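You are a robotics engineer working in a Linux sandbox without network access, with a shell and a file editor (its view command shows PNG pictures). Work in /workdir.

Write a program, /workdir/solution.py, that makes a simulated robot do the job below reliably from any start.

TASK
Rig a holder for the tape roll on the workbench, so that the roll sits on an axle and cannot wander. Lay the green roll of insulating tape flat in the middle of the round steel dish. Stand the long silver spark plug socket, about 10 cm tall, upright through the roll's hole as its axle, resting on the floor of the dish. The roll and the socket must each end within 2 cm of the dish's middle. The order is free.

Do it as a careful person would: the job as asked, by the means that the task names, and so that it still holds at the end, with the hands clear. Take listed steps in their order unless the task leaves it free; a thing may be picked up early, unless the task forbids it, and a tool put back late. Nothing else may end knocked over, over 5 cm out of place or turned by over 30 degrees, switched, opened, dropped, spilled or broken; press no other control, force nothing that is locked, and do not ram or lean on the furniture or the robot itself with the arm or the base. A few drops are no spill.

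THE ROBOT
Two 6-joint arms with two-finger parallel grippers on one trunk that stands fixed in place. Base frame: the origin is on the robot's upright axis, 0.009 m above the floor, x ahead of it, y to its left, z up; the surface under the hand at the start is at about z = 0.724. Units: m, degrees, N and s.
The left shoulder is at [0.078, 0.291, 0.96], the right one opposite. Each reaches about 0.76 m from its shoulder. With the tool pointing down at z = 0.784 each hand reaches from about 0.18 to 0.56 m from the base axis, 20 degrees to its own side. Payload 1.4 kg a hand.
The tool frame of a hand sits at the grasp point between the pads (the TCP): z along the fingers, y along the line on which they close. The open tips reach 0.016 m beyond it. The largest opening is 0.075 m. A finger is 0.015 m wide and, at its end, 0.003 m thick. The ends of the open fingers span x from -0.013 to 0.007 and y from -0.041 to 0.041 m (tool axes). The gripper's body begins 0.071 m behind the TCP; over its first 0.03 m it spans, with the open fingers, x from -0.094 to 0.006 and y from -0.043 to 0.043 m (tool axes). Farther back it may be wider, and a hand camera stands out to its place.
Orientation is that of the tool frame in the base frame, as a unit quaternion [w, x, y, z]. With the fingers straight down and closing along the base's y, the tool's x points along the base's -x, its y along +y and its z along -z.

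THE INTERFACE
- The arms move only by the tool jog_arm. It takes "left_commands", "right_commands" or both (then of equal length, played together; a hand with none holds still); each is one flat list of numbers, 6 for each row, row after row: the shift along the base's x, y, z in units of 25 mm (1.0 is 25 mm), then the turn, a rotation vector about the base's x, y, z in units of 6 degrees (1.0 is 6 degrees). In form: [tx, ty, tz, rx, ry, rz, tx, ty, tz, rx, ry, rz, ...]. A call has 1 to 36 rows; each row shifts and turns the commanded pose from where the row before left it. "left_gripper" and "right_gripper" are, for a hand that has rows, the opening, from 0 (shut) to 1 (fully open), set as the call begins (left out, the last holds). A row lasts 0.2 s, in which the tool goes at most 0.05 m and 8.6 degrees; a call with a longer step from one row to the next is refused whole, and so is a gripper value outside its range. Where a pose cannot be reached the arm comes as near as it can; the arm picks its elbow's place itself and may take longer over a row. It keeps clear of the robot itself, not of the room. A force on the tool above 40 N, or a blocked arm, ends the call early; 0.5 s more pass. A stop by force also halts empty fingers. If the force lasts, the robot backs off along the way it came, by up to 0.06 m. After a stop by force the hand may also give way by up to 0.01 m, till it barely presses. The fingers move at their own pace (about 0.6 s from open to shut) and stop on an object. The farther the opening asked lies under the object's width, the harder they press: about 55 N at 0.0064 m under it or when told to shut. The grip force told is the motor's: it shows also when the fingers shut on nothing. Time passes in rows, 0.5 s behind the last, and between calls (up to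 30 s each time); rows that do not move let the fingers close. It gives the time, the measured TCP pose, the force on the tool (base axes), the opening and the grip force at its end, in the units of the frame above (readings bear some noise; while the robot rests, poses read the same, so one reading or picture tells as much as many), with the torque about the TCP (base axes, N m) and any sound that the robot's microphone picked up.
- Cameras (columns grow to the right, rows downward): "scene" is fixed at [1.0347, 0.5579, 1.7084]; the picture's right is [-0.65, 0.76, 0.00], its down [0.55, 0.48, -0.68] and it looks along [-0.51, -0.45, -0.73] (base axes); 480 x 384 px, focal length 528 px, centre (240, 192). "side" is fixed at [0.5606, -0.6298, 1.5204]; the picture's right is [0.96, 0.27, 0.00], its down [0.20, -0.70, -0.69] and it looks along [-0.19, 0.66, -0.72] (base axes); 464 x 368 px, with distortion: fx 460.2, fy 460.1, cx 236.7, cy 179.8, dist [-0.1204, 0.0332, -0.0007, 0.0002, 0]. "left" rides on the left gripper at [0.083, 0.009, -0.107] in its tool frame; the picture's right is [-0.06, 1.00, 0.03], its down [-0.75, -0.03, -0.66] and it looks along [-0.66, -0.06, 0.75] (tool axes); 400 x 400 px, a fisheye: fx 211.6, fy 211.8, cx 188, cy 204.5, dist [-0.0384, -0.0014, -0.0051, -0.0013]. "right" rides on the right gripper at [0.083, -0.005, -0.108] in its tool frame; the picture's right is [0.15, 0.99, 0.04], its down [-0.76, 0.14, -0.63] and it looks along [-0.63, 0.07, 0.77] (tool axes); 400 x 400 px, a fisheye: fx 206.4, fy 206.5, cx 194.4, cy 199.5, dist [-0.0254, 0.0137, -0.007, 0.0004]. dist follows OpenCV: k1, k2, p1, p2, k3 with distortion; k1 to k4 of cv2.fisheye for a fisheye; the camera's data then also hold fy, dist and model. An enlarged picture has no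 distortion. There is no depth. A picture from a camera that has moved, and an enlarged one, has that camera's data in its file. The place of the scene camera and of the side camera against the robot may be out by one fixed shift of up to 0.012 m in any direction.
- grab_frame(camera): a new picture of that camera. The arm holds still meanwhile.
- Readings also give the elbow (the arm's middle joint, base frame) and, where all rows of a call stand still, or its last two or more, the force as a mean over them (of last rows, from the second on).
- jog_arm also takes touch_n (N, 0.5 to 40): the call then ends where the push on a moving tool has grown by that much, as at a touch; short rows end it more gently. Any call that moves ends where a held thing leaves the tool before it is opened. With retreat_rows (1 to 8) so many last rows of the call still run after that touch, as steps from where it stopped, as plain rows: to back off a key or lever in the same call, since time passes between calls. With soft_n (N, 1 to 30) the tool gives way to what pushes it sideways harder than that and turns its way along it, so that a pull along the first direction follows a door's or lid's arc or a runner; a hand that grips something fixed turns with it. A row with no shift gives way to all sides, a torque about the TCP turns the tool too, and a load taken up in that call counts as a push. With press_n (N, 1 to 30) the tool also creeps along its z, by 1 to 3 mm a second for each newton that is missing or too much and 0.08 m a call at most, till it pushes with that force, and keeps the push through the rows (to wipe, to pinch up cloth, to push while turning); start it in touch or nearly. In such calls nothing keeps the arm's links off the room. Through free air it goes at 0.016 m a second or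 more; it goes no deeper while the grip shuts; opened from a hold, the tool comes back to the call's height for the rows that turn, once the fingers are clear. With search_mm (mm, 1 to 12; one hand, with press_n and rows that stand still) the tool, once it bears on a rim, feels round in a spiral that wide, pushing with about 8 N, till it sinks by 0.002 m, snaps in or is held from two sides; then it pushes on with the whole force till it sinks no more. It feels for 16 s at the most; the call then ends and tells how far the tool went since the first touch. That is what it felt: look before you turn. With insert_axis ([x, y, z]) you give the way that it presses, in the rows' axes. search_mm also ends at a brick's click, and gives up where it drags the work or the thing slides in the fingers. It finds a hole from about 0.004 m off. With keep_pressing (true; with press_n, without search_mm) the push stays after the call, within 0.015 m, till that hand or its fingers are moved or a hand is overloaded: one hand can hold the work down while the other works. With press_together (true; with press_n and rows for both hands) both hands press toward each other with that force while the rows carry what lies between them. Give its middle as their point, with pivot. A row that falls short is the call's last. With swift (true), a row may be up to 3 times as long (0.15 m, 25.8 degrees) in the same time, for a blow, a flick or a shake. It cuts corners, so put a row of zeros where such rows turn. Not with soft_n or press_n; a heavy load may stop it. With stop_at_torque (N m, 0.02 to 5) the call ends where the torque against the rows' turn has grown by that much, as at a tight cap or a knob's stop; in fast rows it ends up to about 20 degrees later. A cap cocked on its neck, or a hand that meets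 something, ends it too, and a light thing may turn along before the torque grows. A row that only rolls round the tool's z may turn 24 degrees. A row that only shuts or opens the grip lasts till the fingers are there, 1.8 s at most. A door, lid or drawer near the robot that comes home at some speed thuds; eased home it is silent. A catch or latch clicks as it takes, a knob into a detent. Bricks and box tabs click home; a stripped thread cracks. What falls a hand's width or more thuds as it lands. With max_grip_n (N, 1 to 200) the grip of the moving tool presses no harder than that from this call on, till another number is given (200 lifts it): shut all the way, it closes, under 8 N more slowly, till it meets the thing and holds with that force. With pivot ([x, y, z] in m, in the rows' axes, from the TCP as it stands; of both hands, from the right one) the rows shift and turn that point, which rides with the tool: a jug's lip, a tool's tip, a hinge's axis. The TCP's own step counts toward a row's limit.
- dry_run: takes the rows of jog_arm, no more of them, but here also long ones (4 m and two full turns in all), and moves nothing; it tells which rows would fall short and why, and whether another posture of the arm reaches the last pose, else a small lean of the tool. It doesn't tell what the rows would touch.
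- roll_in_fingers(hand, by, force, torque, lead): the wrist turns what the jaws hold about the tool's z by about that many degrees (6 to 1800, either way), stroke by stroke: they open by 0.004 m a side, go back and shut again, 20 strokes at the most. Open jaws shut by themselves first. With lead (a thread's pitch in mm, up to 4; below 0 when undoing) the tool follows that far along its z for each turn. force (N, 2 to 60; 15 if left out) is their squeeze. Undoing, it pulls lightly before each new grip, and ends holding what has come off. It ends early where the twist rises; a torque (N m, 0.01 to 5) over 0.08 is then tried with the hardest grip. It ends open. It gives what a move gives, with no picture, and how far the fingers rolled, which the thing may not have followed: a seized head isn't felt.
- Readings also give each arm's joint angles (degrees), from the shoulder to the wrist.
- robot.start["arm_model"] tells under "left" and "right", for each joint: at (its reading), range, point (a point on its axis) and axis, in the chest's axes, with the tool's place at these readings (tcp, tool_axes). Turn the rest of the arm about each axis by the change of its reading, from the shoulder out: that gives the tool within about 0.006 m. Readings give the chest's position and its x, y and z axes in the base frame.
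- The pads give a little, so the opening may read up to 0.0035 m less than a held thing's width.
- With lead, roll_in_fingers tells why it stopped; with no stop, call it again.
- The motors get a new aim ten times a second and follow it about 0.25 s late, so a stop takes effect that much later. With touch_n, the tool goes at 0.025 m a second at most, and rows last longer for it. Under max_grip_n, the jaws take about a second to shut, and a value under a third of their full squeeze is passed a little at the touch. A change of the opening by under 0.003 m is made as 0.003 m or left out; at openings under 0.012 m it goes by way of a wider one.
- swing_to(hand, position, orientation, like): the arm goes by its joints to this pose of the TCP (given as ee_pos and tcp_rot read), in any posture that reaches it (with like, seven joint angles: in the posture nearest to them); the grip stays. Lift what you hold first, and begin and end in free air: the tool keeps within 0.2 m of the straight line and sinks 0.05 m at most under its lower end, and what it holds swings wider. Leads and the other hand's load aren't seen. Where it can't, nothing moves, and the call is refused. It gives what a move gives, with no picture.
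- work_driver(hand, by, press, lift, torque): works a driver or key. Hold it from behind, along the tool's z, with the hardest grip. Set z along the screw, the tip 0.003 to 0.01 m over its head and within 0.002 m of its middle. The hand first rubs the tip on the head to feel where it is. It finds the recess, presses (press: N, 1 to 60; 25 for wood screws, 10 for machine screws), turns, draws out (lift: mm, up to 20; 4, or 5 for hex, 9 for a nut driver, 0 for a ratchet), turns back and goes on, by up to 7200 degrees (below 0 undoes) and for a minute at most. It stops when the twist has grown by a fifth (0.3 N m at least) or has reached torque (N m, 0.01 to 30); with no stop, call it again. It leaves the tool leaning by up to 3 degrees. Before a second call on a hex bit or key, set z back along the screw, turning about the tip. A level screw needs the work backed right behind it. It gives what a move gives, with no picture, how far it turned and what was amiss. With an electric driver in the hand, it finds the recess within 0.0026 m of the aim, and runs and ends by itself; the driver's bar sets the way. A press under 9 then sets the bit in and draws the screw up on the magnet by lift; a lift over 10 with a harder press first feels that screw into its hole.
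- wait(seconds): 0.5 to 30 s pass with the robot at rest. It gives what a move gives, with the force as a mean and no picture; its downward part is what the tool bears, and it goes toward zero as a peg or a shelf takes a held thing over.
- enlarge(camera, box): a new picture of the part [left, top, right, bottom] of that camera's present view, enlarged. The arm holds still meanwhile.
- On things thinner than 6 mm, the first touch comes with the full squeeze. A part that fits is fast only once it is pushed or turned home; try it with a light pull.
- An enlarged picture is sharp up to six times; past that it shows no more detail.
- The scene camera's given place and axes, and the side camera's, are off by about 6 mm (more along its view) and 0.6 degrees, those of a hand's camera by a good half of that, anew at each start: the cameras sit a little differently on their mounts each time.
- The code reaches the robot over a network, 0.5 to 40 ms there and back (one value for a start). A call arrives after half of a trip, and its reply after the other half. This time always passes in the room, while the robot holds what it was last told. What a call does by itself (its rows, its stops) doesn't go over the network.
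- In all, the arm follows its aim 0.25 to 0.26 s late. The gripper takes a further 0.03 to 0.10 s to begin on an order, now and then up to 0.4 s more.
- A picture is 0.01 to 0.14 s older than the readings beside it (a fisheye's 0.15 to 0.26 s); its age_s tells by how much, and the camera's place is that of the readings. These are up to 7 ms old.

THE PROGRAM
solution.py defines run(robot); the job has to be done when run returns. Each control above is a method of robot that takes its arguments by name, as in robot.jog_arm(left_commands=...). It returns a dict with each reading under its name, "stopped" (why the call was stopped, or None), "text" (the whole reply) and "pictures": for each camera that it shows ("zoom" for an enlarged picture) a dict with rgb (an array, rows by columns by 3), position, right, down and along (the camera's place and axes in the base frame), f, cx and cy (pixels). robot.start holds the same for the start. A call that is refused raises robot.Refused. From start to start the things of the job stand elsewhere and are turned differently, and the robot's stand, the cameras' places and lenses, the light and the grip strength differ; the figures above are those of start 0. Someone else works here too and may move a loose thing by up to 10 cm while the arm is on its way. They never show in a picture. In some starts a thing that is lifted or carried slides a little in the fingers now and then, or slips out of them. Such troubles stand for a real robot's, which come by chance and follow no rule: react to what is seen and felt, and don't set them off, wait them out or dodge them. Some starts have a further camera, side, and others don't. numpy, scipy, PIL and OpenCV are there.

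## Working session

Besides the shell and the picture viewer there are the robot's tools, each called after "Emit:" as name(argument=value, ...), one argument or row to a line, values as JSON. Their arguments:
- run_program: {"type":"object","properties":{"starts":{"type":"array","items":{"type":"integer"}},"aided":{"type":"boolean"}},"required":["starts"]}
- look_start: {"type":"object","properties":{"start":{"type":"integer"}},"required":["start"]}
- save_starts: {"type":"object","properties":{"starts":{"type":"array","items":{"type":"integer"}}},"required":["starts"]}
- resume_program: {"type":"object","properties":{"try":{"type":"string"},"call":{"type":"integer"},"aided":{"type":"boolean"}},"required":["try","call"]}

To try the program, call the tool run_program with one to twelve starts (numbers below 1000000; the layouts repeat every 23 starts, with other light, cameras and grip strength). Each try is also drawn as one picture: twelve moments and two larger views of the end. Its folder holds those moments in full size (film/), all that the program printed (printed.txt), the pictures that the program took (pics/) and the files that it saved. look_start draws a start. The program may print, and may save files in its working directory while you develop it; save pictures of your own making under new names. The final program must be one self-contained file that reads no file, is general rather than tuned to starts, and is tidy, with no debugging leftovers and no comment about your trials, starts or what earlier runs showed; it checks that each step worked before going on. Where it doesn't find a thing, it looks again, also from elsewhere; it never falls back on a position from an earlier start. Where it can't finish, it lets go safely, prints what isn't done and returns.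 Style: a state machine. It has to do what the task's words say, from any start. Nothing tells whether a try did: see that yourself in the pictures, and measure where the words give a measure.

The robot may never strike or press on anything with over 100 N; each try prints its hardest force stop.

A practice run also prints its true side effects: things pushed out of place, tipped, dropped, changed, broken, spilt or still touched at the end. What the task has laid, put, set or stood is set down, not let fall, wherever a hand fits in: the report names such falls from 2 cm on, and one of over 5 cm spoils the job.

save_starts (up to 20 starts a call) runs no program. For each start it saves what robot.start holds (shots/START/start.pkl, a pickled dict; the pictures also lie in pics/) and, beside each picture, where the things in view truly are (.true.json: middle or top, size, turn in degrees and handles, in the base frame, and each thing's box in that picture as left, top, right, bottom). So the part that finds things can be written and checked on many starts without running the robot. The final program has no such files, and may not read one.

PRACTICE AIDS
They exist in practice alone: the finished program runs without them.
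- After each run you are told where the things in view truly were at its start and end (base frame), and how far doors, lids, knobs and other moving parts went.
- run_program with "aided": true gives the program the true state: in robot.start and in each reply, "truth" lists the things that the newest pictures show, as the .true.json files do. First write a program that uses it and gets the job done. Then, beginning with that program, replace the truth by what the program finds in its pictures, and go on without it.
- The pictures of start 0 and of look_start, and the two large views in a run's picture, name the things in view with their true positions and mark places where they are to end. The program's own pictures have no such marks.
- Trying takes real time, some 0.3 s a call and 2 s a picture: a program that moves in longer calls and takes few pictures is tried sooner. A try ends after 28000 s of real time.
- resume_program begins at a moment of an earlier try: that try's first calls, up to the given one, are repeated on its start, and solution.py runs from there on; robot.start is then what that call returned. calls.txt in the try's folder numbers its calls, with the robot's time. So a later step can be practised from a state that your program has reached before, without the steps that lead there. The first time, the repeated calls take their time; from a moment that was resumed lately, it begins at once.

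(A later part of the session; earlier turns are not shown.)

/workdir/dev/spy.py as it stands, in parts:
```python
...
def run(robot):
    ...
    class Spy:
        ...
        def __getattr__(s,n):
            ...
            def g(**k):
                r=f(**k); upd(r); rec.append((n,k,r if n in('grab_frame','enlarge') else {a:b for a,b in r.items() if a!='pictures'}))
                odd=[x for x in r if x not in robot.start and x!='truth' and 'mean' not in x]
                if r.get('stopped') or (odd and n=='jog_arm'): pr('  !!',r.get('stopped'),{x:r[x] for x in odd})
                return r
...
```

```bash
cd /workdir && cat runs/011_start12/log.txt | cut -c1-220
```

```text
  0     fit <lambd 0.78 [0.83 0.4  0.74 0.88 0.68 0.76 0.81 0.89 0.97 0.65] at [0.391 0.304 0.891] moved [-2.  1.  1.] [0. 0.]
  0     fit <lambd 0.71 [0.61 0.28 0.53 0.81 0.54 0.83 0.72 0.9  0.96 0.73] at [ 0.391 -0.305  0.887] moved [-6. -3.  2.] [0. 0.]
  0 == SURVEY i[0.544, 0.054, 0.828]t0 s[0.485, 0.489, 0.841]t0 s[0.536, 0.271, 0.87]t0
  2     fit tape_o 0.94 [0.97 0.97 0.97 0.8  0.95 0.64 0.97] at [0.544 0.094 0.875] moved [  7.  87. 116.] [-0.2 -0.2]
  4     fit tape_o 0.93 [0.98 0.99 0.94 0.96 0.85 0.34 0.95] at [0.601 0.057 0.891] moved [106.  24. 132.] [-0.  -0.1]
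  6     fit dish_o 0.75 [0.77 0.72] at [0.8   0.267 0.861] moved [-15.  27.  45.] [-0.6 -1.5]
  7     fit dish_o 0.80 [0.81 0.78] at [0.483 0.48  0.814] moved [-2. -0. -2.] [-0.3 -0.6]
  8     fit tape_o 0.93 [0.97 0.97 0.97 0.78 0.95 0.67 0.96] at [0.542 0.047 0.816] moved [-0. -0. -0.] [-0.2 -0.1]
 10     fit socket 0.65 [0.6  0.46 0.18 0.63 0.81 0.95 0.95 0.95 0.98 0.97 0.96] at [0.534 0.262 0.814] moved [ 1.  2. -2.] [-0.3 -0.6]
 10  things {'tape roll': array([0.542, 0.047, 0.816]), 'dish': array([0.483, 0.48 , 0.816]), 'socket': array([0.533, 0.262, 0.816])} 1.0368516839996862
 10 == DECIDE i[0.544, 0.054, 0.828]t0 s[0.485, 0.489, 0.841]t0 s[0.536, 0.271, 0.87]t0
 11  job 0.0 tape roll left None
 11 == PICK i[0.544, 0.054, 0.828]t0 s[0.485, 0.489, 0.841]t0 s[0.536, 0.271, 0.87]t0
 12   !! None {"right joints allow a turn about the tool's z of": [120.0, -120.0]}
 12       mv r [ 0.397 -0.302  0.981] lean 0 [-0.8 -0.8  2.7] [ 0.  -0.1 -0.1] [-8.0, 0.4, -3.5] 0.075
 13   !! None {"right joints allow a turn about the tool's z of": [120.0, -120.0]}
 13       mv r [ 0.275 -0.48   1.07 ] lean 20 [ 2.  -1.2 -0.3] [-0.3 -0.3  0.1] [3.8, -2.8, 4.3] 0.075
 14   !! None {"left joints allow a turn about the tool's z of": [120.0, -120.0]}
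 14       mv l [0.393 0.303 0.981] lean 1 [ 0.4  0.1 -0.1] [0.  0.1 0.1] [-2.0, -1.0, -1.9] 0.075
 15   !! None {"left joints allow a turn about the tool's z of": [120.0, -120.0]}
 15       mv l [0.542 0.047 0.98 ] lean 30 [ 3.8 -2.   1.2] [-0.1 -0.6 -0.1] [2.8, -0.9, 1.5] 0.075
 18     fit tape_o 0.91 [0.98 0.98 0.96 0.54 0.96 0.96 0.89] at [0.541 0.068 0.818] moved [-2.  2.  2.] [ 1.2 -2.8]
 18     fit tape_o 0.91 [0.98 0.98 0.96 0.54 0.96 0.96 0.89] at [0.541 0.068 0.818] moved [-9.  4. 14.] [ 1.2 -2.8]
 18     fit tape_o 0.91 [0.98 0.98 0.96 0.54 0.96 0.96 0.89] at [0.541 0.068 0.818] moved [-14.   6.  26.] [ 1.2 -2.8]
 18     fit tape_o 0.91 [0.98 0.98 0.96 0.54 0.96 0.96 0.88] at [0.541 0.068 0.818] moved [  6.  -1. -10.] [ 1.2 -2.8]
 18   correct tape roll offset [ 1.9 13.4  1.1] skew [ 1.7 -2.4 -1. ]
 19   !! None {"left joints allow a turn about the tool's z of": [120.0, -120.0]}
 19       mv l [0.538 0.049 0.979] lean 32 [-2.5 -0.8 -8. ] [ 0.4  1.  -0.1] [10.9, -6.7, 4.7] 0.075
 20     fit socket 0.66 [0.59 0.58 0.32 0.57 0.73 0.94 0.92 0.91 0.97 0.94 0.91] at [0.534 0.263 0.815] moved [ 0.  1. -0.] [-0.2 -0.6]
 21   !! None {"left joints allow a turn about the tool's z of": [120.0, -120.0]}
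 21       mv l [0.538 0.049 0.885] lean 32 [-0.7  2.3  4.1] [-0.2 -0.5 -0.2] [1.3, -1.2, 3.0] 0.075
 23     fit tape_o 0.93 [0.98 0.97 0.98 0.64 0.96 0.93 0.94] at [0.547 0.047 0.812] moved [ 5.  0. -4.] [ 0.5 -0.1]
 23   correct tape roll offset [ 7.2 13.3 -2.9] skew [ 1.5 -2.9 -0.9]
 24   !! None {"left joints allow a turn about the tool's z of": [120.0, -120.0]}
 24       mv l [0.538 0.049 0.875] lean 32 [-2.5  2.6 -5.9] [0.5 0.7 0.2] [-7.3, 3.8, -1.6] 0.075
 25   !! None {"left joints allow a turn about the tool's z of": [120.0, -120.0]}
 25       mv l [0.538 0.049 0.875] lean 32 [ 1.2  0.3 -1.2] [-0.1  0.   0.1] [-3.9, 2.0, -3.8] 0.075
 26   !! None {"left joints allow a turn about the tool's z of": [120.0, -120.0]}
 26       mv l [0.538 0.049 0.867] lean 32 [ 0.3 -0.7  1.7] [-0.2 -0.3  0.1] [4.1, -1.6, 1.1] 0.075
 27   !! None {"left joints allow a turn about the tool's z of": [120.0, -120.0]}
 27       mv l [0.538 0.049 0.861] lean 32 [ 0.5 -0.1  2.9] [-0.2 -0.5  0.1] [5.2, -2.2, 2.1] 0.075
 28   !! None {"left joints allow a turn about the tool's z of": [120.0, -120.0]}
 28       mv l [0.538 0.049 0.857] lean 32 [-1.9  1.1 -3.7] [0.2 0.4 0.2] [1.6, -0.6, 1.4] 0.075
 29   !! None {"left joints allow a turn about the tool's z of": [120.0, -120.0]}
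 29       mv l [0.538 0.049 0.847] lean 32 [-0.8 -0.1 -1.1] [0.2 0.3 0.1] [-4.9, 3.3, 0.5] 0.075
 30   !! None {"left joints allow a turn about the tool's z of": [120.0, -120.0]}
 30       mv l [0.538 0.049 0.838] lean 32 [-0.2  0.3 -0.4] [ 0.1  0.2 -0.1] [-0.8, -0.2, 1.8] 0.075
 31   !! None {"left joints allow a turn about the tool's z of": [120.0, -120.0]}
 31       mv l [0.538 0.049 0.834] lean 32 [0.4 0.3 0.6] [ 0.  -0.3 -0.1] [4.9, -3.0, 1.7] 0.075
 31   lower gap -0.4 i[0.544, 0.054, 0.828]t0 s[0.485, 0.489, 0.841]t0 s[0.536, 0.271, 0.87]t0
 32   !! None {"left joints allow a turn about the tool's z of": [120.0, -120.0]}
 32   grip 0.0644
 33   !! None {"left joints allow a turn about the tool's z of": [120.0, -120.0]}
 33       mv l [0.539 0.048 0.979] lean 32 [-1.5  1.2  2.4] [0.  0.2 0.1] [-8.6, 4.1, -3.2] 0.0638
 33 == DECIDE i[0.547, 0.053, 0.965]t3 s[0.485, 0.489, 0.841]t0 s[0.536, 0.271, 0.87]t0
 33 == LAY i[0.547, 0.053, 0.965]t3 s[0.485, 0.489, 0.841]t0 s[0.536, 0.271, 0.87]t0
 34   !! None {"left joints allow a turn about the tool's z of": [120.0, -120.0]}
 34       mv l [0.483 0.48  0.979] lean 32 [ 0.5  0.9 -1.6] [0.1 0.1 0.2] [-4.4, -2.5, -3.7] 0.0638
 37     fit dish_o 0.85 [0.87 0.83] at [0.477 0.475 0.817] moved [-1. -0.  1.] [0.2 0.3]
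 37     fit dish_o 0.86 [0.87 0.83] at [0.477 0.475 0.817] moved [-1. -0. 13.] [0.2 0.3]
 37     fit dish_o 0.86 [0.87 0.82] at [0.477 0.475 0.817] moved [ 12.   5. -11.] [0.2 0.3]
 37     fit dish_o 0.86 [0.87 0.82] at [0.477 0.475 0.817] moved [-11.   7.  25.] [0.2 0.3]
 37   correct dish offset [ 1.9  9.  -2.1] skew [ 1.4 -3.2 -0.8]
 38     fit socket 0.66 [0.58 0.54 0.21 0.67 0.76 0.93 0.94 0.93 0.97 0.98 0.94] at [0.534 0.262 0.814] moved [ 0.  0. -2.] [-0.3 -0.7]
 39   !! None {"left joints allow a turn about the tool's z of": [120.0, -120.0]}
 39       mv l [0.48  0.478 0.979] lean 32 [3.  1.3 1.8] [ 0.3 -0.4 -0.2] [5.5, 3.1, 1.6] 0.0638
 40   !! None {"left joints allow a turn about the tool's z of": [120.0, -120.0]}
 40       mv l [0.48  0.478 0.922] lean 32 [-1.9 -1.2  2.2] [-0.  -0.1 -0.2] [1.6, 2.1, 1.7] 0.0638
 42     fit dish_o 0.65 [0.73 0.48] at [0.485 0.477 0.815] moved [ 2. -3. -1.] [-0.1 -1. ]
 42   correct dish offset [ 4.1  3.9 -3.4] skew [ 2.2 -2.7 -1.3]
 43   !! None {"left joints allow a turn about the tool's z of": [120.0, -120.0]}
 43       mv l [0.48  0.478 0.887] lean 32 [-1.8 -0.6 -2.2] [-0.1  0.4  0.1] [3.3, 1.7, 2.3] 0.0638
 44   !! None {"left joints allow a turn about the tool's z of": [120.0, -120.0]}
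 44       mv l [0.48  0.478 0.878] lean 32 [-2.1 -0.8 -2.5] [-0.3  0.8  0. ] [-4.9, -1.8, 0.7] 0.0638
 45   !! None {"left joints allow a turn about the tool's z of": [120.0, -120.0]}
 45       mv l [0.48  0.478 0.868] lean 32 [0.4 0.  0.1] [ 0.1 -0.4  0.1] [1.5, 1.5, 1.4] 0.0638
 46   !! None {"left joints allow a turn about the tool's z of": [120.0, -120.0]}
 46       mv l [0.48  0.478 0.861] lean 32 [-0.4  0.1 -1.9] [-0.1  0.1  0.1] [-3.6, -0.4, 2.1] 0.0638
 47   !! None {"left joints allow a turn about the tool's z of": [120.0, -120.0]}
 47       mv l [0.48  0.478 0.852] lean 32 [3.8 1.7 7.2] [ 0.4 -1.   0.1] [-0.4, 0.5, 3.4] 0.0638
 48   !! None {"left joints allow a turn about the tool's z of": [120.0, -120.0]}
 48       mv l [0.48  0.478 0.853] lean 32 [3.8 1.5 6.7] [ 0.4 -0.9  0.1] [-0.2, 1.9, 6.3] 0.0638
 48   lower gap 24.4 i[0.492, 0.49, 0.846]t5 s[0.485, 0.489, 0.841]t0 s[0.536, 0.271, 0.87]t0
 48 PRINT LAY: the tape roll has come to rest too high
 48 == WITHDRAW i[0.492, 0.49, 0.846]t5 s[0.485, 0.489, 0.841]t0 s[0.536, 0.271, 0.87]t0
 49   !! None {"left joints allow a turn about the tool's z of": [120.0, -120.0]}
 49       mv l [0.483 0.479 0.979] lean 33 [ -1.5  -1.2 -15.3] [-0.6  2.1 -0. ] [-0.4, -1.0, -2.3] 0.0638
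 50   !! None {"left joints allow a turn about the tool's z of": [120.0, -120.0]}
 50       mv l [0.482 0.478 0.98 ] lean 31 [-0.1 -0.7  0.2] [0.1 0.  0. ] [-0.6, -0.9, -3.5] 0.0638
 51   !! None {"left joints allow a turn about the tool's z of": [110.0, -130.0]}
 51       mv l [0.539 0.048 0.979] lean 32 [ 1.7 -0.3  2.2] [-0.2 -0.1 -0.1] [-11.7, 5.5, -3.4] 0.0638
 51 == SURVEY i[0.548, 0.044, 0.964]t4 s[0.485, 0.489, 0.841]t0 s[0.536, 0.271, 0.87]t0
 52     fit dish_o 0.79 [0.81 0.75] at [0.483 0.48  0.814] moved [-0. -0. -2.] [-0.2 -0.5]
 53     fit socket 0.66 [0.59 0.56 0.29 0.63 0.72 0.93 0.91 0.89 0.95 0.93 0.92] at [0.534 0.263 0.815] moved [ 0.  1. -1.] [-0.3 -0.6]
 53  things {'tape roll': array([0.542, 0.047, 0.816]), 'dish': array([0.483, 0.48 , 0.816]), 'socket': array([0.533, 0.262, 0.816])} 1.0368516839996862
 53 == DECIDE i[0.548, 0.044, 0.964]t4 s[0.485, 0.489, 0.841]t0 s[0.536, 0.271, 0.87]t0
 53 == LAY i[0.548, 0.044, 0.964]t4 s[0.485, 0.489, 0.841]t0 s[0.536, 0.271, 0.87]t0
 54   !! None {"left joints allow a turn about the tool's z of": [120.0, -120.0]}
 54       mv l [0.483 0.48  0.979] lean 32 [-3.1 -1.2 -4.9] [0.  0.1 0.2] [-1.6, -0.2, -2.2] 0.0638
 57     fit dish_o 0.83 [0.87 0.74] at [0.481 0.482 0.816] moved [1. 0. 0.] [ 0.3 -0.1]
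 57     fit dish_o 0.83 [0.87 0.74] at [0.481 0.482 0.816] moved [ 11.   8. -12.] [ 0.4 -0. ]
 57     fit dish_o 0.83 [0.87 0.74] at [0.481 0.482 0.816] moved [-2.  0. 12.] [ 0.3 -0.1]
 57     fit dish_o 0.83 [0.87 0.74] at [0.481 0.482 0.816] moved [-12.   5.  24.] [ 0.3 -0.1]
 57   correct dish offset [ 3.6  6.3 -3.4] skew [ 2.4 -3.  -1.4]
 58     fit socket 0.66 [0.57 0.53 0.28 0.65 0.76 0.94 0.92 0.94 0.97 0.98 0.95] at [0.534 0.262 0.814] moved [ 0.  0. -2.] [-0.3 -0.6]
 59   !! None {"left joints allow a turn about the tool's z of": [120.0, -120.0]}
 59       mv l [0.48  0.478 0.979] lean 32 [-1.2 -1.4  0.7] [-0.1  0.1  0.2] [-4.9, -1.3, -3.2] 0.0638
 60   !! None {"left joints allow a turn about the tool's z of": [120.0, -120.0]}
 60       mv l [0.48  0.478 0.922] lean 32 [ 0.3 -0.1  4.5] [ 0.3 -0.3 -0.1] [2.2, 0.7, 2.7] 0.0638
 62     fit dish_o 0.70 [0.75 0.59] at [0.483 0.48  0.816] moved [ 0. -0.  0.] [-0.1 -0.1]
 62   correct dish offset [ 3.3  6.1 -3.3] skew [ 2.4 -2.8 -1.4]
 63   !! None {"left joints allow a turn about the tool's z of": [120.0, -120.0]}
 63       mv l [0.48  0.478 0.887] lean 32 [-1.6  0.7  0.1] [ 0.1 -0.   0. ] [3.2, -0.3, 1.1] 0.0638
 64   !! None {"left joints allow a turn about the tool's z of": [120.0, -120.0]}
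 64       mv l [0.48  0.478 0.88 ] lean 32 [-0.9 -0.1 -1.4] [ 0.   0.1 -0.2] [-0.6, -0.3, 1.5] 0.0638
 65   !! None {"left joints allow a turn about the tool's z of": [120.0, -120.0]}
 65       mv l [0.48  0.478 0.872] lean 32 [-0.6 -0.  -0.7] [ 0.  -0.  -0.2] [0.5, -0.5, 1.6] 0.0638
 66   !! None {"left joints allow a turn about the tool's z of": [120.0, -120.0]}
 66       mv l [0.48  0.478 0.864] lean 32 [ 0.3  0.2 -0.5] [-0.2  0.3  0.1] [-0.5, 1.1, 0.7] 0.0638
 67   !! None {"left joints allow a turn about the tool's z of": [120.0, -120.0]}
 67       mv l [0.48  0.478 0.856] lean 32 [0.9 0.8 2.6] [-0.  -0.2  0.1] [0.6, 1.1, 4.5] 0.0638
 68   !! None {"left joints allow a turn about the tool's z of": [120.0, -120.0]}
 68       mv l [0.48  0.478 0.852] lean 32 [ 1.8 -0.   6.1] [ 0.1 -0.3  0. ] [1.2, 0.3, 7.8] 0.0638
 69   !! None {"left joints allow a turn about the tool's z of": [120.0, -120.0]}
 69       mv l [0.48  0.478 0.851] lean 32 [7.8 4.  5.9] [ 0.9 -2.4  0.2] [-2.3, -1.7, 5.6] 0.0638
 69   lower gap 22.1 i[0.496, 0.493, 0.844]t2 s[0.485, 0.489, 0.841]t0 s[0.536, 0.271, 0.87]t0
 70   !! None {"left joints allow a turn about the tool's z of": [120.0, -120.0]}
 70   grip 0.0746
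 70 == WITHDRAW i[0.497, 0.493, 0.843]t0 s[0.485, 0.489, 0.841]t0 s[0.536, 0.271, 0.87]t0
 71   !! None {"left joints allow a turn about the tool's z of": [120.0, -120.0]}
 71       mv l [0.482 0.479 0.979] lean 34 [ 8.   3.3 10.6] [ 0.4 -1.1 -0.1] [-5.2, -2.5, -4.0] 0.0746
 72   !! None {"left joints allow a turn about the tool's z of": [120.0, -120.0]}
 72       mv l [0.393 0.303 0.981] lean 1 [-2.5  4.3  4.9] [ 0.   0.6 -0. ] [-6.2, 1.0, -0.9] 0.0746
 72 == SURVEY i[0.497, 0.493, 0.843]t0 s[0.485, 0.489, 0.841]t0 s[0.536, 0.271, 0.87]t0
 73     fit dish_o 0.77 [0.78 0.76] at [0.483 0.48  0.813] moved [-0. -0. -3.] [-0.3 -0.4]
 74     fit tape_o 0.91 [0.99 0.99 0.93 0.95 0.41 0.83 0.97] at [0.495 0.485 0.833] moved [3. 1. 2.] [ 0.  -0.1]
 75     fit socket 0.66 [0.59 0.55 0.27 0.56 0.76 0.95 0.95 0.97 0.97 0.94 0.95] at [0.534 0.263 0.815] moved [ 0.  0. -1.] [-0.3 -0.6]
 75  things {'tape roll': array([0.494, 0.484, 0.831]), 'dish': array([0.483, 0.48 , 0.816]), 'socket': array([0.533, 0.262, 0.816])} 1.0368516839996862
 75 == DECIDE i[0.497, 0.493, 0.843]t0 s[0.485, 0.489, 0.841]t0 s[0.536, 0.271, 0.87]t0
 76  job 0.0 socket left None
 76 == PICK i[0.497, 0.493, 0.843]t0 s[0.485, 0.489, 0.841]t0 s[0.536, 0.271, 0.87]t0
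 77   !! None {"left joints allow a turn about the tool's z of": [120.0, -120.0]}
 77       mv l [0.533 0.262 0.98 ] lean 28 [ 2.4 -2.5  1. ] [-0.1 -0.7 -0.1] [6.6, 0.7, 3.4] 0.0746
 80     fit socket 0.57 [0.49 0.32 0.23 0.73 0.47 0.97 0.99 0.97 0.97 0.97 0.94] at [0.533 0.263 0.816] moved [-1. -2.  0.] [0.8 1. ]
 80     fit socket 0.57 [0.49 0.33 0.23 0.71 0.47 0.97 0.99 0.96 0.97 0.97 0.94] at [0.533 0.263 0.816] moved [-16.   1.  12.] [0.8 1. ]
 80     fit socket 0.57 [0.49 0.33 0.24 0.73 0.47 0.99 0.97 0.97 0.97 0.94 0.97] at [0.533 0.263 0.816] moved [  9.  -2. -12.] [0.8 1. ]
 80     fit socket 0.58 [0.49 0.35 0.23 0.73 0.49 0.99 0.97 0.95 0.97 0.94 0.97] at [0.533 0.263 0.816] moved [-28.   1.  24.] [0.8 1. ]
 80   correct socket offset [ 4.7  9.2 -3. ] skew [ 1.9 -3.2 -1.2]
 81   !! None {"left joints allow a turn about the tool's z of": [120.0, -120.0]}
 81       mv l [0.532 0.262 0.98 ] lean 28 [-2.5 -1.4 -0.2] [-0.   0.3 -0.1] [-6.9, -1.0, -1.6] 0.0746
 82     fit tape_o 0.91 [0.98 0.99 0.93 0.95 0.39 0.85 0.96] at [0.495 0.485 0.833] moved [0. 1. 2.] [-0.1 -0.1]
 83     fit dish_o 0.77 [0.78 0.77] at [0.483 0.48  0.813] moved [-0. -0. -2.] [-0.3 -0.4]
 84   !! None {"left joints allow a turn about the tool's z of": [120.0, -120.0]}
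 84       mv l [0.532 0.262 0.967] lean 28 [1.  1.7 1.5] [-0.1 -0.2  0.2] [4.5, -1.5, 3.3] 0.0746
 86     fit socket 0.54 [0.43 0.38 0.22 0.54 0.43 0.96 0.99 0.97 0.98 0.97 0.92] at [0.532 0.263 0.816] moved [-1.  1.  0.] [0.4 0.6]
 86   correct socket offset [ 4.6 11.2 -2.9] skew [ 1.6 -3.4 -1.1]
 87   !! None {"left joints allow a turn about the tool's z of": [120.0, -120.0]}
 87       mv l [0.532 0.262 0.937] lean 28 [-0.9  0.4 -3.5] [ 0.2 -0.   0.2] [0.9, -1.6, 1.5] 0.0746
 88   !! None {"left joints allow a turn about the tool's z of": [120.0, -120.0]}
 88       mv l [0.532 0.262 0.926] lean 28 [-0.8 -0.3  0.2] [-0.2 -0.  -0.1] [-4.8, 0.5, 0.7] 0.0746
 89   !! None {"left joints allow a turn about the tool's z of": [120.0, -120.0]}
 89       mv l [0.532 0.262 0.92 ] lean 28 [-0.7 -0.3 -0.7] [-0.1 -0.  -0.2] [-0.3, -0.3, 1.5] 0.0746
 90   !! None {"left joints allow a turn about the tool's z of": [120.0, -120.0]}
 90       mv l [0.532 0.262 0.912] lean 28 [-1.   0.  -0.8] [0.1 0.3 0.1] [0.7, 0.1, 1.9] 0.0746
 91   !! None {"left joints allow a turn about the tool's z of": [120.0, -120.0]}
 91       mv l [0.532 0.262 0.904] lean 28 [-1.4  0.2 -2.2] [ 0.  -0.   0.1] [-0.1, -0.4, 1.8] 0.0746
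 92   !! None {"left joints allow a turn about the tool's z of": [120.0, -120.0]}
 92       mv l [0.532 0.262 0.896] lean 28 [-0.2  0.3  2.1] [ 0.  -0.4  0.2] [0.2, -1.0, 1.8] 0.0746
 93   !! None {"left joints allow a turn about the tool's z of": [120.0, -120.0]}
 93       mv l [0.532 0.262 0.896] lean 28 [-0.9  0.  -1.9] [0.1 0.5 0.1] [-8.2, -0.2, -1.4] 0.0746
 93   lower gap -2.9 i[0.497, 0.493, 0.843]t0 s[0.485, 0.489, 0.841]t0 s[0.536, 0.271, 0.87]t0
 94   !! None {"left joints allow a turn about the tool's z of": [120.0, -120.0]}
 94   grip 0.0267
 95   !! None {"left joints allow a turn about the tool's z of": [120.0, -120.0]}
 95       mv l [0.531 0.262 0.98 ] lean 28 [ 5.7  2.9 10.9] [ 0.1 -0.5  0.4] [-10.7, 0.8, -6.4] 0.0267
 95 == DECIDE i[0.497, 0.493, 0.843]t0 s[0.485, 0.489, 0.841]t0 s[0.54, 0.274, 0.966]t2
 95 == INSERT i[0.497, 0.493, 0.843]t0 s[0.485, 0.489, 0.841]t0 s[0.54, 0.274, 0.966]t2
 96   !! None {"left joints allow a turn about the tool's z of": [120.0, -120.0]}
 96       mv l [0.483 0.48  0.98 ] lean 28 [-0.2  0.4 -3.5] [0.3 0.1 0.3] [9.6, 3.6, 0.8] 0.0265
 99     fit dish_o 0.78 [0.81 0.72] at [0.482 0.477 0.817] moved [-0.  2.  1.] [-0.6 -1.1]
 99     fit dish_o 0.78 [0.81 0.72] at [0.482 0.477 0.817] moved [-3. -3. 13.] [-0.6 -1.1]
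 99     fit dish_o 0.78 [0.81 0.72] at [0.482 0.477 0.817] moved [  7.   7. -11.] [-0.6 -1.1]
 99     fit dish_o 0.78 [0.81 0.72] at [0.482 0.477 0.817] moved [-8.  7. 37.] [-0.6 -1.1]
 99   correct dish offset [ 2.3  5.4 -2.1] skew [ 2.3 -2.4 -1.4]
100   !! None {"left joints allow a turn about the tool's z of": [120.0, -120.0]}
100       mv l [0.481 0.479 0.98 ] lean 28 [-1.8  1.4 -0.4] [-0.1 -0.1  0.2] [5.7, 4.4, 0.1] 0.0265
101   !! None {"left joints allow a turn about the tool's z of": [120.0, -120.0]}
101       mv l [0.493 0.483 0.964] lean 28 [-0.8 -1.8 -1.2] [-0.1  0.   0.1] [-9.1, -3.6, -5.7] 0.0265
103     fit tape_o 0.70 [0.79 0.62 0.69 0.78 0.47 0.92 0.56] at [0.496 0.483 0.831] moved [ 1. -2.  0.] [-0.6  0. ]
103   correct tape roll offset [ 2.2  3.7 -2. ] skew [ 2.1 -1.8 -1.2]
103     fit dish_o 0.78 [0.81 0.71] at [0.483 0.48  0.816] moved [-0.  0. -0.] [0.7 0.2]
103     fit shaft_ 0.64 [0.52 0.65 0.74 0.76] at [0.493 0.485 0.885] moved [ 1.  1. -0.] [-1.4 -1.1]
103     fit shaft_ 0.64 [0.52 0.65 0.74 0.76] at [0.493 0.485 0.884] moved [ 1.  1. 10.] [-1.2 -1. ]
103   held [33.9  0.8 70.9] [-0.431 -0.007 -0.902] foot-hole [-1.   0.5 33.4] tape-dish [11.4  4.1 14.5] i[0.497, 0.493, 0.843]t0 s[0.485, 0.489, 0.841]t0 s[0.494, 0.493, 0.937]t3
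104   !! None {"left joints allow a turn about the tool's z of": [120.0, -120.0]}
104       mv l [0.495 0.484 0.944] lean 26 [ 0.4 -0.4 -0.1] [ 0.1  0.2 -0.1] [-5.8, -2.0, -2.0] 0.0265
106     fit tape_o 0.62 [0.7  0.5  0.65 0.74 0.27 0.94 0.45] at [0.494 0.485 0.831] moved [-0.  0.  1.] [0.2 0.1]
106   correct tape roll offset [ 2.   4.1 -1.2] skew [ 2.1 -2.  -1.2]
106     fit dish_o 0.68 [0.69 0.65] at [0.483 0.48  0.815] moved [-0.  0. -0.] [0.7 0.3]
106     fit shaft_ 0.63 [0.55 0.61 0.77 0.71] at [0.495 0.484 0.864] moved [ 0. -0. -0.] [ 0.1 -0.1]
106     fit shaft_ 0.64 [0.55 0.61 0.78 0.72] at [0.495 0.484 0.864] moved [ 0. -0. 10.] [ 0.2 -0.1]
106   held [34.   0.7 71.1] [-0.433 -0.008 -0.902] foot-hole [ 0.5 -0.6 13. ] tape-dish [11.5  3.9 14.5] i[0.497, 0.493, 0.843]t0 s[0.485, 0.489, 0.841]t0 s[0.497, 0.492, 0.917]t1
107   !! None {"left joints allow a turn about the tool's z of": [120.0, -120.0]}
107       mv l [0.494 0.484 0.938] lean 26 [ 2.2 -0.3  1.4] [ 0.3 -0.4  0.3] [5.9, 2.9, -0.1] 0.0265
108   !! None {"left joints allow a turn about the tool's z of": [120.0, -120.0]}
108       mv l [0.494 0.484 0.938] lean 26 [ 0.3 -1.8 -0.3] [-0.2  0.  -0.2] [5.8, 2.8, 0.0] 0.0265
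109   !! None {"left joints allow a turn about the tool's z of": [120.0, -120.0]}
109       mv l [0.494 0.484 0.938] lean 26 [-0.3 -0.2 -0.6] [-0.2  0.  -0.1] [2.8, -0.3, -1.3] 0.0265
110   !! None {"left joints allow a turn about the tool's z of": [120.0, -120.0]}
110       mv l [0.494 0.484 0.93 ] lean 26 [1.1 0.3 0.5] [ 0.2 -0.3 -0.1] [6.3, 2.4, -0.1] 0.0265
111   !! None {"left joints allow a turn about the tool's z of": [120.0, -120.0]}
111       mv l [0.494 0.484 0.924] lean 26 [-0.4  0.   1.5] [-0.1  0.  -0.1] [-0.2, 0.0, -0.5] 0.0265
112   !! None {"left joints allow a turn about the tool's z of": [120.0, -120.0]}
112       mv l [0.494 0.484 0.918] lean 26 [-0.9 -0.1  0.4] [-0.1 -0.1  0.2] [-0.1, -0.4, -0.6] 0.0265
113   !! None {"left joints allow a turn about the tool's z of": [120.0, -120.0]}
113       mv l [0.494 0.484 0.916] lean 26 [ 1.  -0.8  0.3] [ 0.2 -0.3  0. ] [5.8, 2.1, -0.1] 0.0265
113   lower gap -0.7 i[0.497, 0.493, 0.843]t0 s[0.485, 0.489, 0.841]t0 s[0.498, 0.492, 0.891]t2
114   !! None {"left joints allow a turn about the tool's z of": [120.0, -120.0]}
114       mv l [0.491 0.482 0.916] lean 26 [ 0.1  1.2 -3.6] [-0.1  0.1  0.1] [5.2, 1.0, -2.6] 0.0265
115   !! None {"left joints allow a turn about the tool's z of": [120.0, -120.0]}
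115       mv l [0.487 0.481 0.916] lean 26 [1.7 0.5 2.5] [ 0.2 -0.3  0. ] [5.8, 0.6, -1.8] 0.0265
116   !! None {"left joints allow a turn about the tool's z of": [120.0, -120.0]}
116       mv l [0.483 0.48  0.915] lean 26 [-1.2 -1.  -0.6] [ 0.1 -0.   0. ] [6.1, 1.5, -2.1] 0.0265
117   !! None {"left joints allow a turn about the tool's z of": [120.0, -120.0]}
117       mv l [0.483 0.48  0.908] lean 26 [-1.2 -0.3  2.6] [-0.1 -0.3 -0. ] [2.8, 0.3, 1.7] 0.0265
118   !! None {"left joints allow a turn about the tool's z of": [120.0, -120.0]}
118       mv l [0.483 0.48  0.903] lean 26 [-0.2 -1.5  6.6] [-0.  -0.3 -0.1] [0.6, 1.0, 7.1] 0.0265
119   !! None {"left joints allow a turn about the tool's z of": [120.0, -120.0]}
119       mv l [0.483 0.48  0.903] lean 26 [-0.9 -0.4  6.7] [-0.  -0.3 -0.1] [0.2, -0.9, 6.9] 0.0265
119   lower gap 8.3 i[0.489, 0.487, 0.843]t0 s[0.485, 0.489, 0.841]t0 s[0.485, 0.487, 0.885]t2
120   !! None {"left joints allow a turn about the tool's z of": [120.0, -120.0]}
120   grip 0.075
120 == WITHDRAW i[0.489, 0.487, 0.843]t0 s[0.485, 0.489, 0.841]t0 s[0.486, 0.487, 0.885]t0
121   !! None {"left joints allow a turn about the tool's z of": [120.0, -120.0]}
121       mv l [0.485 0.482 0.98 ] lean 26 [ 3.   2.7 18.3] [ 0.5 -0.4  0.3] [-5.5, -2.8, -2.9] 0.075
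122   !! None {"left joints allow a turn about the tool's z of": [120.0, -120.0]}
122       mv l [0.393 0.303 0.981] lean 1 [-2.   1.5  2.5] [-0.1  0.4  0.3] [5.0, 0.6, 1.8] 0.075
122 == SURVEY i[0.489, 0.487, 0.843]t0 s[0.485, 0.489, 0.841]t0 s[0.486, 0.487, 0.885]t0
123     fit dish_o 0.76 [0.74 0.78] at [0.483 0.48  0.814] moved [-0. -1. -2.] [0.3 0.1]
124     fit tape_o 0.71 [0.74 0.7  0.66 0.92 0.34 0.71 0.94] at [0.487 0.478 0.833] moved [-7. -6.  2.] [0.1 0. ]
125     fit socket 0.65 [0.6  0.67 0.45 0.61 0.68 0.23 0.69 0.92 0.94 0.9  0.89] at [0.484 0.478 0.832] moved [ 2. -2.  1.] [-0.2 -0. ]
125  things {'tape roll': array([0.487, 0.478, 0.831]), 'dish': array([0.483, 0.48 , 0.816]), 'socket': array([0.484, 0.478, 0.831])} 1.0368516839996862
125 == DECIDE i[0.489, 0.487, 0.843]t0 s[0.485, 0.489, 0.841]t0 s[0.486, 0.487, 0.885]t0
125 PRINT Done: the roll lies in the middle of the dish and the socket stands through it.
```

```bash
cd /workdir && sed -i "s/and 'mean' not in x\]/and 'mean' not in x and 'allow' not in x]/" dev/spy.py && for s in 0 2; do echo START $s; grep -v "allow\| fit " runs/011_start$s/log.txt | awk '/ mv /{last=$0; next} {if(last && ($0 ~ /lower gap|== DECIDE/)) print last; last=""; print}' | cut -c1-200; done; ls runs/011_start12/pics | head -50 | tr '\n' ' '; cat dev/tile.py
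```

```text
START 0
  0 == SURVEY i[0.474, -0.107, 0.733]t0 s[0.619, 0.069, 0.744]t0 s[0.344, -0.024, 0.77]t0
  9  things {'tape roll': array([ 0.486, -0.103,  0.726]), 'dish': array([0.631, 0.07 , 0.726]), 'socket': array([ 0.357, -0.021,  0.726])} 0.9222295977528245
  9 == DECIDE i[0.474, -0.107, 0.733]t0 s[0.619, 0.069, 0.744]t0 s[0.344, -0.024, 0.77]t0
 10  job 0.07 tape roll left None
 10 == PICK i[0.474, -0.107, 0.733]t0 s[0.619, 0.069, 0.744]t0 s[0.344, -0.024, 0.77]t0
 15   correct tape roll offset [-18.1 -17.6  12.5] skew [ 1.3  4.1 -1. ]
 23   correct tape roll offset [-20.8 -19.9  14. ] skew [ 1.   4.5 -0.8]
 30       mv l [ 0.484 -0.099  0.744] lean 40 [ 0.1  0.8 -1.2] [0.2 0.1 0.3] [-0.9, 0.2, 2.0] 0.0751
 30   lower gap -0.8 i[0.474, -0.107, 0.733]t0 s[0.619, 0.069, 0.744]t0 s[0.344, -0.024, 0.77]t0
 31   grip 0.0585
 32       mv l [ 0.485 -0.099  0.877] lean 40 [-0.7  2.8 -6.2] [ 0.7  0.7 -0. ] [-3.4, 2.9, -2.8] 0.0585
 32 == DECIDE i[0.472, -0.106, 0.859]t1 s[0.619, 0.069, 0.744]t0 s[0.344, -0.024, 0.77]t0
 32 == LAY i[0.472, -0.106, 0.859]t1 s[0.619, 0.069, 0.744]t0 s[0.344, -0.024, 0.77]t0
 36   correct dish offset [-15.2  -7.6  14.7] skew [-0.5  5.3  0.6]
 42   correct dish offset [-13.8  -9.2  12.8] skew [-0.4  5.2  0.5]
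 50       mv l [0.627 0.073 0.75 ] lean 40 [ 4.6 -1.7  6.4] [-0.6 -0.9  0. ] [0.2, -0.3, 3.3] 0.0583
 50   lower gap 12.4 i[0.626, 0.07, 0.747]t2 s[0.619, 0.069, 0.744]t0 s[0.344, -0.024, 0.77]t0
 51   grip 0.0751
 51 == WITHDRAW i[0.626, 0.07, 0.746]t0 s[0.619, 0.069, 0.744]t0 s[0.344, -0.024, 0.77]t0
 53 == SURVEY i[0.626, 0.07, 0.746]t0 s[0.619, 0.069, 0.744]t0 s[0.344, -0.024, 0.77]t0
 56  things {'tape roll': array([0.637, 0.072, 0.739]), 'dish': array([0.631, 0.07 , 0.726]), 'socket': array([ 0.357, -0.021,  0.726])} 0.9222295977528245
 56 == DECIDE i[0.626, 0.07, 0.746]t0 s[0.619, 0.069, 0.744]t0 s[0.344, -0.024, 0.77]t0
 57  job 0.04 socket left None
 57 == PICK i[0.626, 0.07, 0.746]t0 s[0.619, 0.069, 0.744]t0 s[0.344, -0.024, 0.77]t0
 61   correct socket offset [-15.7 -30.1   8.2] skew [ 0.5  1.9 -0.3]
 67   correct socket offset [-17.9 -26.6   9.3] skew [ 0.5  1.3 -0.3]
 74       mv l [ 0.356 -0.019  0.797] lean 38 [-0.2  0.5 -0.9] [ 0.1 -0.1  0.1] [-2.4, 3.5, 1.1] 0.0751
 74   lower gap -1.9 i[0.626, 0.07, 0.746]t0 s[0.619, 0.069, 0.744]t0 s[0.344, -0.024, 0.77]t0
 75   grip 0.0268
 76       mv l [ 0.356 -0.019  0.877] lean 38 [-0.4  3.1 -2. ] [0.5 0.4 0.1] [0.1, 0.2, -4.8] 0.0268
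 76 == DECIDE i[0.626, 0.07, 0.746]t0 s[0.619, 0.069, 0.744]t0 s[0.341, -0.022, 0.848]t1
 76 == INSERT i[0.626, 0.07, 0.746]t0 s[0.619, 0.069, 0.744]t0 s[0.341, -0.022, 0.848]t1
 80   correct dish offset [-13.6  -7.5  13. ] skew [-0.6  4.9  0.7]
 84   correct tape roll offset [-17.1  -7.9  14.3] skew [ 0.3  7.2 -0.1]
 84   held [42.7  0.7 51.3] [-0.561 -0.005 -0.828] foot-hole [-0.6  2.6 39.2] tape-dish [ 6.7  0.8 12.9] i[0.626, 0.07, 0.746]t0 s[0.619, 0.069, 0.744]t0 s[0.621, 0.074, 0.841]t4
 87   correct tape roll offset [-15.1 -13.1  14.2] skew [ 0.5  5.6 -0.3]
 87   held [42.   0.1 51.4] [-0.532 -0.002 -0.846] foot-hole [-2.8  5.4 10.9] tape-dish [ 6.6  1.6 12.9] i[0.626, 0.07, 0.746]t0 s[0.619, 0.069, 0.744]t0 s[0.622, 0.076, 0.812]t1
 93       mv l [0.645 0.069 0.817] lean 32 [ 3.  -2.1  6.2] [-0.6 -1.   0.1] [-9.9, 4.5, 0.1] 0.0236
 93   lower gap 11.3 i[0.626, 0.07, 0.746]t0 s[0.619, 0.069, 0.744]t0 s[0.621, 0.066, 0.801]t2
 97   correct tape roll offset [ -9.1 -11.7  16.5] skew [ 1.   7.2 -0.7]
 97   held [44.3 -0.2 49.4] [-0.527  0.006 -0.85 ] foot-hole [-7.9 -0.4 36.5] tape-dish [ 6.   1.  12.9] i[0.625, 0.07, 0.746]t0 s[0.619, 0.069, 0.744]t0 s[0.617, 0.069, 0.836]t2
100   correct tape roll offset [ -8.1 -11.8  15.6] skew [ 0.7  6.  -0.4]
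100   held [45.4 -1.4 50.4] [-0.56   0.018 -0.828] foot-hole [-3.6 -1.2  8.5] tape-dish [ 5.9  2.  12.9] i[0.625, 0.07, 0.746]t0 s[0.619, 0.069, 0.744]t0 s[0.622, 0.069, 0.81]t2
106       mv l [0.646 0.068 0.817] lean 34 [ 2.8 -0.8  6.1] [-0.4 -1.1 -0. ] [1.0, -1.3, 2.1] 0.0236
106   lower gap 10.3 i[0.624, 0.071, 0.746]t0 s[0.619, 0.069, 0.744]t0 s[0.631, 0.068, 0.802]t1
109   correct tape roll offset [-10.9  -9.9  15.8] skew [ 0.9  7.3 -0.5]
109   held [44.6 -0.4 49.9] [-0.542  0.007 -0.841] foot-hole [-1.2  0.7 34.3] tape-dish [ 4.9  2.  12.9] i[0.624, 0.071, 0.746]t0 s[0.619, 0.069, 0.744]t0 s[0.622, 0.071, 0.834]t1
113   correct tape roll offset [-11.1  -8.9  16.7] skew [ 0.5  5.8 -0.3]
113   held [45.5 -1.3 50.3] [-0.564  0.017 -0.825] foot-hole [ 0.1 -1.9  7.5] tape-dish [ 4.9  2.8 12.9] i[0.624, 0.071, 0.746]t0 s[0.619, 0.069, 0.744]t0 s[0.624, 0.069, 0.809]t0
120       mv l [0.646 0.068 0.812] lean 34 [-2.3  0.4 -5.3] [0.1 0.4 0.1] [4.0, -1.2, -1.4] 0.0236
120   lower gap -6.3 i[0.625, 0.071, 0.746]t0 s[0.619, 0.069, 0.744]t0 s[0.623, 0.073, 0.787]t0
123       mv l [0.646 0.068 0.797] lean 34 [ 3.1 -1.6  6.1] [-0.4 -0.9  0. ] [7.0, -3.3, 2.8] 0.0236
123   lower gap 5.1 i[0.625, 0.07, 0.746]t0 s[0.619, 0.069, 0.744]t0 s[0.629, 0.07, 0.783]t0
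124   grip 0.0751
124 == WITHDRAW i[0.625, 0.07, 0.746]t0 s[0.619, 0.069, 0.744]t0 s[0.629, 0.07, 0.783]t0
126 == SURVEY i[0.625, 0.07, 0.746]t0 s[0.619, 0.069, 0.744]t0 s[0.629, 0.07, 0.783]t0
129  things {'tape roll': array([0.636, 0.072, 0.739]), 'dish': array([0.631, 0.07 , 0.726]), 'socket': array([0.641, 0.072, 0.739])} 0.9222295977528245
129 == DECIDE i[0.625, 0.07, 0.746]t0 s[0.619, 0.069, 0.744]t0 s[0.629, 0.07, 0.783]t0
129 PRINT Done: the roll lies in the middle of the dish and the socket stands through it.
START 2
  0 == SURVEY i[0.378, -0.043, 0.743]t0 s[0.665, 0.316, 0.754]t0 s[0.475, 0.215, 0.78]t0
  9  things {'tape roll': array([ 0.383, -0.044,  0.736]), 'dish': array([0.67 , 0.316, 0.736]), 'socket': array([0.48 , 0.215, 0.736])} 0.9346372752379402
  9 == DECIDE i[0.378, -0.043, 0.743]t0 s[0.665, 0.316, 0.754]t0 s[0.475, 0.215, 0.78]t0
 10  job 0.05 tape roll left None
 10 == PICK i[0.378, -0.043, 0.743]t0 s[0.665, 0.316, 0.754]t0 s[0.475, 0.215, 0.78]t0
 15   correct tape roll offset [  0.8  10.6 -11.5] skew [-1.1 -4.1  0.9]
 22 PRINT PICK: the tape roll is not where it was
 22 == WITHDRAW i[0.429, -0.134, 0.743]t0 s[0.665, 0.316, 0.754]t0 s[0.475, 0.215, 0.78]t0
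 24 == SURVEY i[0.429, -0.134, 0.743]t0 s[0.665, 0.316, 0.754]t0 s[0.475, 0.215, 0.78]t0
 30  things {'tape roll': array([ 0.434, -0.135,  0.736]), 'dish': array([0.67 , 0.316, 0.736]), 'socket': array([0.479, 0.215, 0.736])} 0.9346372752379402
 30 == DECIDE i[0.429, -0.134, 0.743]t0 s[0.665, 0.316, 0.754]t0 s[0.475, 0.215, 0.78]t0
 31  job 0.09 tape roll left None
 31 == PICK i[0.429, -0.134, 0.743]t0 s[0.665, 0.316, 0.754]t0 s[0.475, 0.215, 0.78]t0
 35   correct tape roll offset [  1.   10.7 -11.3] skew [-1.1 -3.9  0.9]
 39   correct tape roll offset [  1.6  10.8 -11.3] skew [-1.2 -3.8  1. ]
 46       mv l [ 0.43  -0.131  0.752] lean 44 [ 1.1 -1.1  0.9] [-0.4 -0.2 -0. ] [-4.8, 3.8, 2.4] 0.075
 46   lower gap -0.1 i[0.429, -0.134, 0.743]t0 s[0.665, 0.316, 0.754]t0 s[0.475, 0.215, 0.78]t0
 47   grip 0.0586
 48       mv l [ 0.431 -0.132  0.888] lean 44 [-0.1  2.2 -4. ] [ 0.5  0.5 -0. ] [-0.6, 1.1, -2.8] 0.0586
 48 == DECIDE i[0.427, -0.133, 0.872]t1 s[0.665, 0.316, 0.754]t0 s[0.475, 0.215, 0.78]t0
 48 == LAY i[0.427, -0.133, 0.872]t1 s[0.665, 0.316, 0.754]t0 s[0.475, 0.215, 0.78]t0
 52   correct dish offset [ -2.    1.9 -10.1] skew [-1.4 -4.6  1.2]
 57   correct dish offset [ -2.4  -2.1 -10.6] skew [-1.1 -4.2  0.9]
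 66       mv l [0.666 0.316 0.758] lean 44 [ 4.2 -0.4  6.4] [ 0.2 -1.1 -0.1] [-13.6, -0.7, 6.2] 0.0586
 66   lower gap 9.6 i[0.669, 0.315, 0.757]t0 s[0.665, 0.316, 0.754]t0 s[0.475, 0.215, 0.78]t0
 67   grip 0.0746
 67 == WITHDRAW i[0.669, 0.315, 0.757]t0 s[0.665, 0.316, 0.754]t0 s[0.475, 0.215, 0.78]t0
 69 == SURVEY i[0.669, 0.315, 0.757]t0 s[0.665, 0.316, 0.754]t0 s[0.475, 0.215, 0.78]t0
 72  things {'tape roll': array([0.674, 0.317, 0.749]), 'dish': array([0.67 , 0.317, 0.736]), 'socket': array([0.48 , 0.215, 0.736])} 0.9346372752379402
 72 == DECIDE i[0.669, 0.315, 0.757]t0 s[0.665, 0.316, 0.754]t0 s[0.475, 0.215, 0.78]t0
 73  job 0.12 socket left None
 73 == PICK i[0.669, 0.315, 0.757]t0 s[0.665, 0.316, 0.754]t0 s[0.475, 0.215, 0.78]t0
 77   correct socket offset [ -0.3   1.6 -14.1] skew [-1.  -4.3  0.8]
 83   correct socket offset [  0.3   2.3 -14. ] skew [-0.9 -4.9  0.8]
 90       mv l [0.477 0.216 0.807] lean 46 [-0.2  0.1  0.8] [-0.  0.  0.] [0.2, -0.3, 1.9] 0.0746
 90   lower gap -0.2 i[0.669, 0.315, 0.757]t0 s[0.665, 0.316, 0.754]t0 s[0.475, 0.215, 0.78]t0
 91   grip 0.0238
 92       mv l [0.478 0.216 0.888] lean 46 [-2.1  0.5  1.3] [ 0.1  0.9 -0.4] [4.4, -1.2, -4.1] 0.0238
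 92 == DECIDE i[0.669, 0.315, 0.757]t0 s[0.665, 0.316, 0.754]t0 s[0.471, 0.215, 0.86]t0
 92 == INSERT i[0.669, 0.315, 0.757]t0 s[0.665, 0.316, 0.754]t0 s[0.471, 0.215, 0.86]t0
 96   correct dish offset [-0.   1.9 -9.1] skew [-1.2 -5.1  1. ]
100   correct tape roll offset [ -2.9  -4.7 -10.3] skew [-0.8 -3.2  0.6]
100   held [52.2 -0.  51.1] [-0.731 -0.011 -0.683] foot-hole [ 0.3  4.8 34.3] tape-dish [ 3.9 -0.6 13.1] i[0.669, 0.315, 0.757]t0 s[0.665, 0.316, 0.754]t0 s[0.669, 0.32, 0.847]t1
104   correct tape roll offset [  1.   -3.2 -12.2] skew [-0.7 -3.5  0.5]
104   held [52.1  0.  50.6] [-0.733 -0.011 -0.68 ] foot-hole [-2.3 -1.7 18.7] tape-dish [ 4.   0.1 13.1] i[0.669, 0.315, 0.757]t0 s[0.665, 0.316, 0.754]t0 s[0.665, 0.314, 0.831]t3
111       mv l [0.672 0.317 0.828] lean 47 [-0.7  0.8 -1. ] [-0.   0.2 -0.2] [2.3, -0.5, -1.3] 0.0238
111   lower gap -2.0 i[0.669, 0.315, 0.757]t0 s[0.665, 0.316, 0.754]t0 s[0.667, 0.314, 0.799]t2
114       mv l [0.672 0.317 0.813] lean 47 [3.7 0.7 7.1] [-0.  -1.1  0.2] [-10.5, 0.1, 1.8] 0.0238
114   lower gap 7.1 i[0.671, 0.315, 0.757]t0 s[0.665, 0.316, 0.754]t0 s[0.672, 0.314, 0.795]t4
115   grip 0.0746
115 == WITHDRAW i[0.672, 0.315, 0.757]t0 s[0.665, 0.316, 0.754]t0 s[0.675, 0.314, 0.794]t0
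117 == SURVEY i[0.672, 0.315, 0.757]t0 s[0.665, 0.316, 0.754]t0 s[0.675, 0.314, 0.794]t0
120  things {'tape roll': array([0.676, 0.317, 0.749]), 'dish': array([0.67 , 0.317, 0.736]), 'socket': array([0.68 , 0.315, 0.749])} 0.9346372752379402
120 == DECIDE i[0.672, 0.315, 0.757]t0 s[0.665, 0.316, 0.754]t0 s[0.675, 0.314, 0.794]t0
120 PRINT Done: the roll lies in the middle of the dish and the socket stands through it.
000_left.json 000_left.png 000_right.json 000_right.png 000_scene.json 000_scene.png 000_side.json 000_side.png 001_scene.json 001_scene.png 002_zoom.json 002_zoom.png 003_side.json 003_side.png 004_zoom.json 004_zoom.png 005_scene.json 005_scene.png 006_zoom.json 006_zoom.png 007_zoom.json 007_zoom.png 008_zoom.json 008_zoom.png 009_scene.json 009_scene.png 010_zoom.json 010_zoom.png 011_scene.json 011_scene.png 018_left.json 018_left.png 019_zoom.json 019_zoom.png 022_zoom.json 022_zoom.png 025_zoom.json 025_zoom.png 041_left.json 041_left.png 042_zoom.json 042_zoom.png 043_zoom.json 043_zoom.png 047_zoom.json 047_zoom.png 059_zoom.json 059_zoom.png 060_zoom.json 060_zoom.png import cv2,numpy as np,sys
def tile(ims,out,cols=3,size=None,labels=None):
    h=max(i.shape[0] for i in ims); w=max(i.shape[1] for i in ims)
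    rows=(len(ims)+cols-1)//cols
    M=np.zeros((rows*h,cols*w,3),np.uint8)
    for k,i in enumerate(ims):
        if i.ndim==2: i=np.dstack([i]*3)
        y,x=k//cols*h,k%cols*w
        M[y:y+i.shape[0],x:x+i.shape[1]]=i
        if labels: cv2.putText(M,str(labels[k]),(x+4,y+14),0,0.5,(255,255,0),1)
    if size: M=cv2.resize(M,None,fx=size,fy=size,interpolation=cv2.INTER_AREA)
    cv2.imwrite(out,M[...,::-1])
if __name__=='__main__':
    fs=sys.argv[3:]
    tile([cv2.imread(f)[...,::-1] for f in fs],sys.argv[1],int(sys.argv[2]),labels=[f.split('/')[-1][:-4] for f in fs])
```

```bash
cd /workdir && ls runs/011_start12/pics/*.png | sed 's/.*\///' | tr '\n' ' '; python dev/tile.py /tmp/a.png 3 runs/011_start12/pics/{025_zoom,041_left,047_zoom}.png runs/011_start0/pics/0{3,4}*_left.png runs/011_start2/pics/05*_left.png; cat runs/011_start12/printed.txt | tail -5
```

```text
000_left.png 000_right.png 000_scene.png 000_side.png 001_scene.png 002_zoom.png 003_side.png 004_zoom.png 005_scene.png 006_zoom.png 007_zoom.png 008_zoom.png 009_scene.png 010_zoom.png 011_scene.png 018_left.png 019_zoom.png 022_zoom.png 025_zoom.png 041_left.png 042_zoom.png 043_zoom.png 047_zoom.png 059_zoom.png 060_zoom.png 064_left.png 065_zoom.png 066_zoom.png 070_zoom.png 083_zoom.png 084_zoom.png 086_zoom.png 087_scene.png 090_left.png 091_zoom.png 094_zoom.png 095_zoom.png 098_zoom.png 112_left.png 113_zoom.png 118_zoom.png 121_zoom.png 141_zoom.png 142_zoom.png 143_zoom.png LAY: the tape roll has come to rest too high
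Done: the roll lies in the middle of the dish and the socket stands through it.[ WARN:0@0.025] global loadsave.cpp:275 findDecoder imread_('runs/011_start0/pics/04*_left.png'): can't open/read file: check file path/integrity
Traceback (most recent call last):
  File "/workdir/dev/tile.py", line 15, in <module>
    tile([cv2.imread(f)[...,::-1] for f in fs],sys.argv[1],int(sys.argv[2]),labels=[f.split('/')[-1][:-4] for f in fs])
          ~~~~~~~~~~~~~^^^^^^^^^^
TypeError: 'NoneType' object is not subscriptable
```

```bash
cd /workdir && python dev/tile.py /tmp/a.png 3 runs/011_start12/pics/{025_zoom,041_left,047_zoom}.png runs/011_start0/pics/03*_left.png runs/011_start2/pics/05*_left.png runs/011_start12/pics/121_zoom.png
```

```text
(no output)
```

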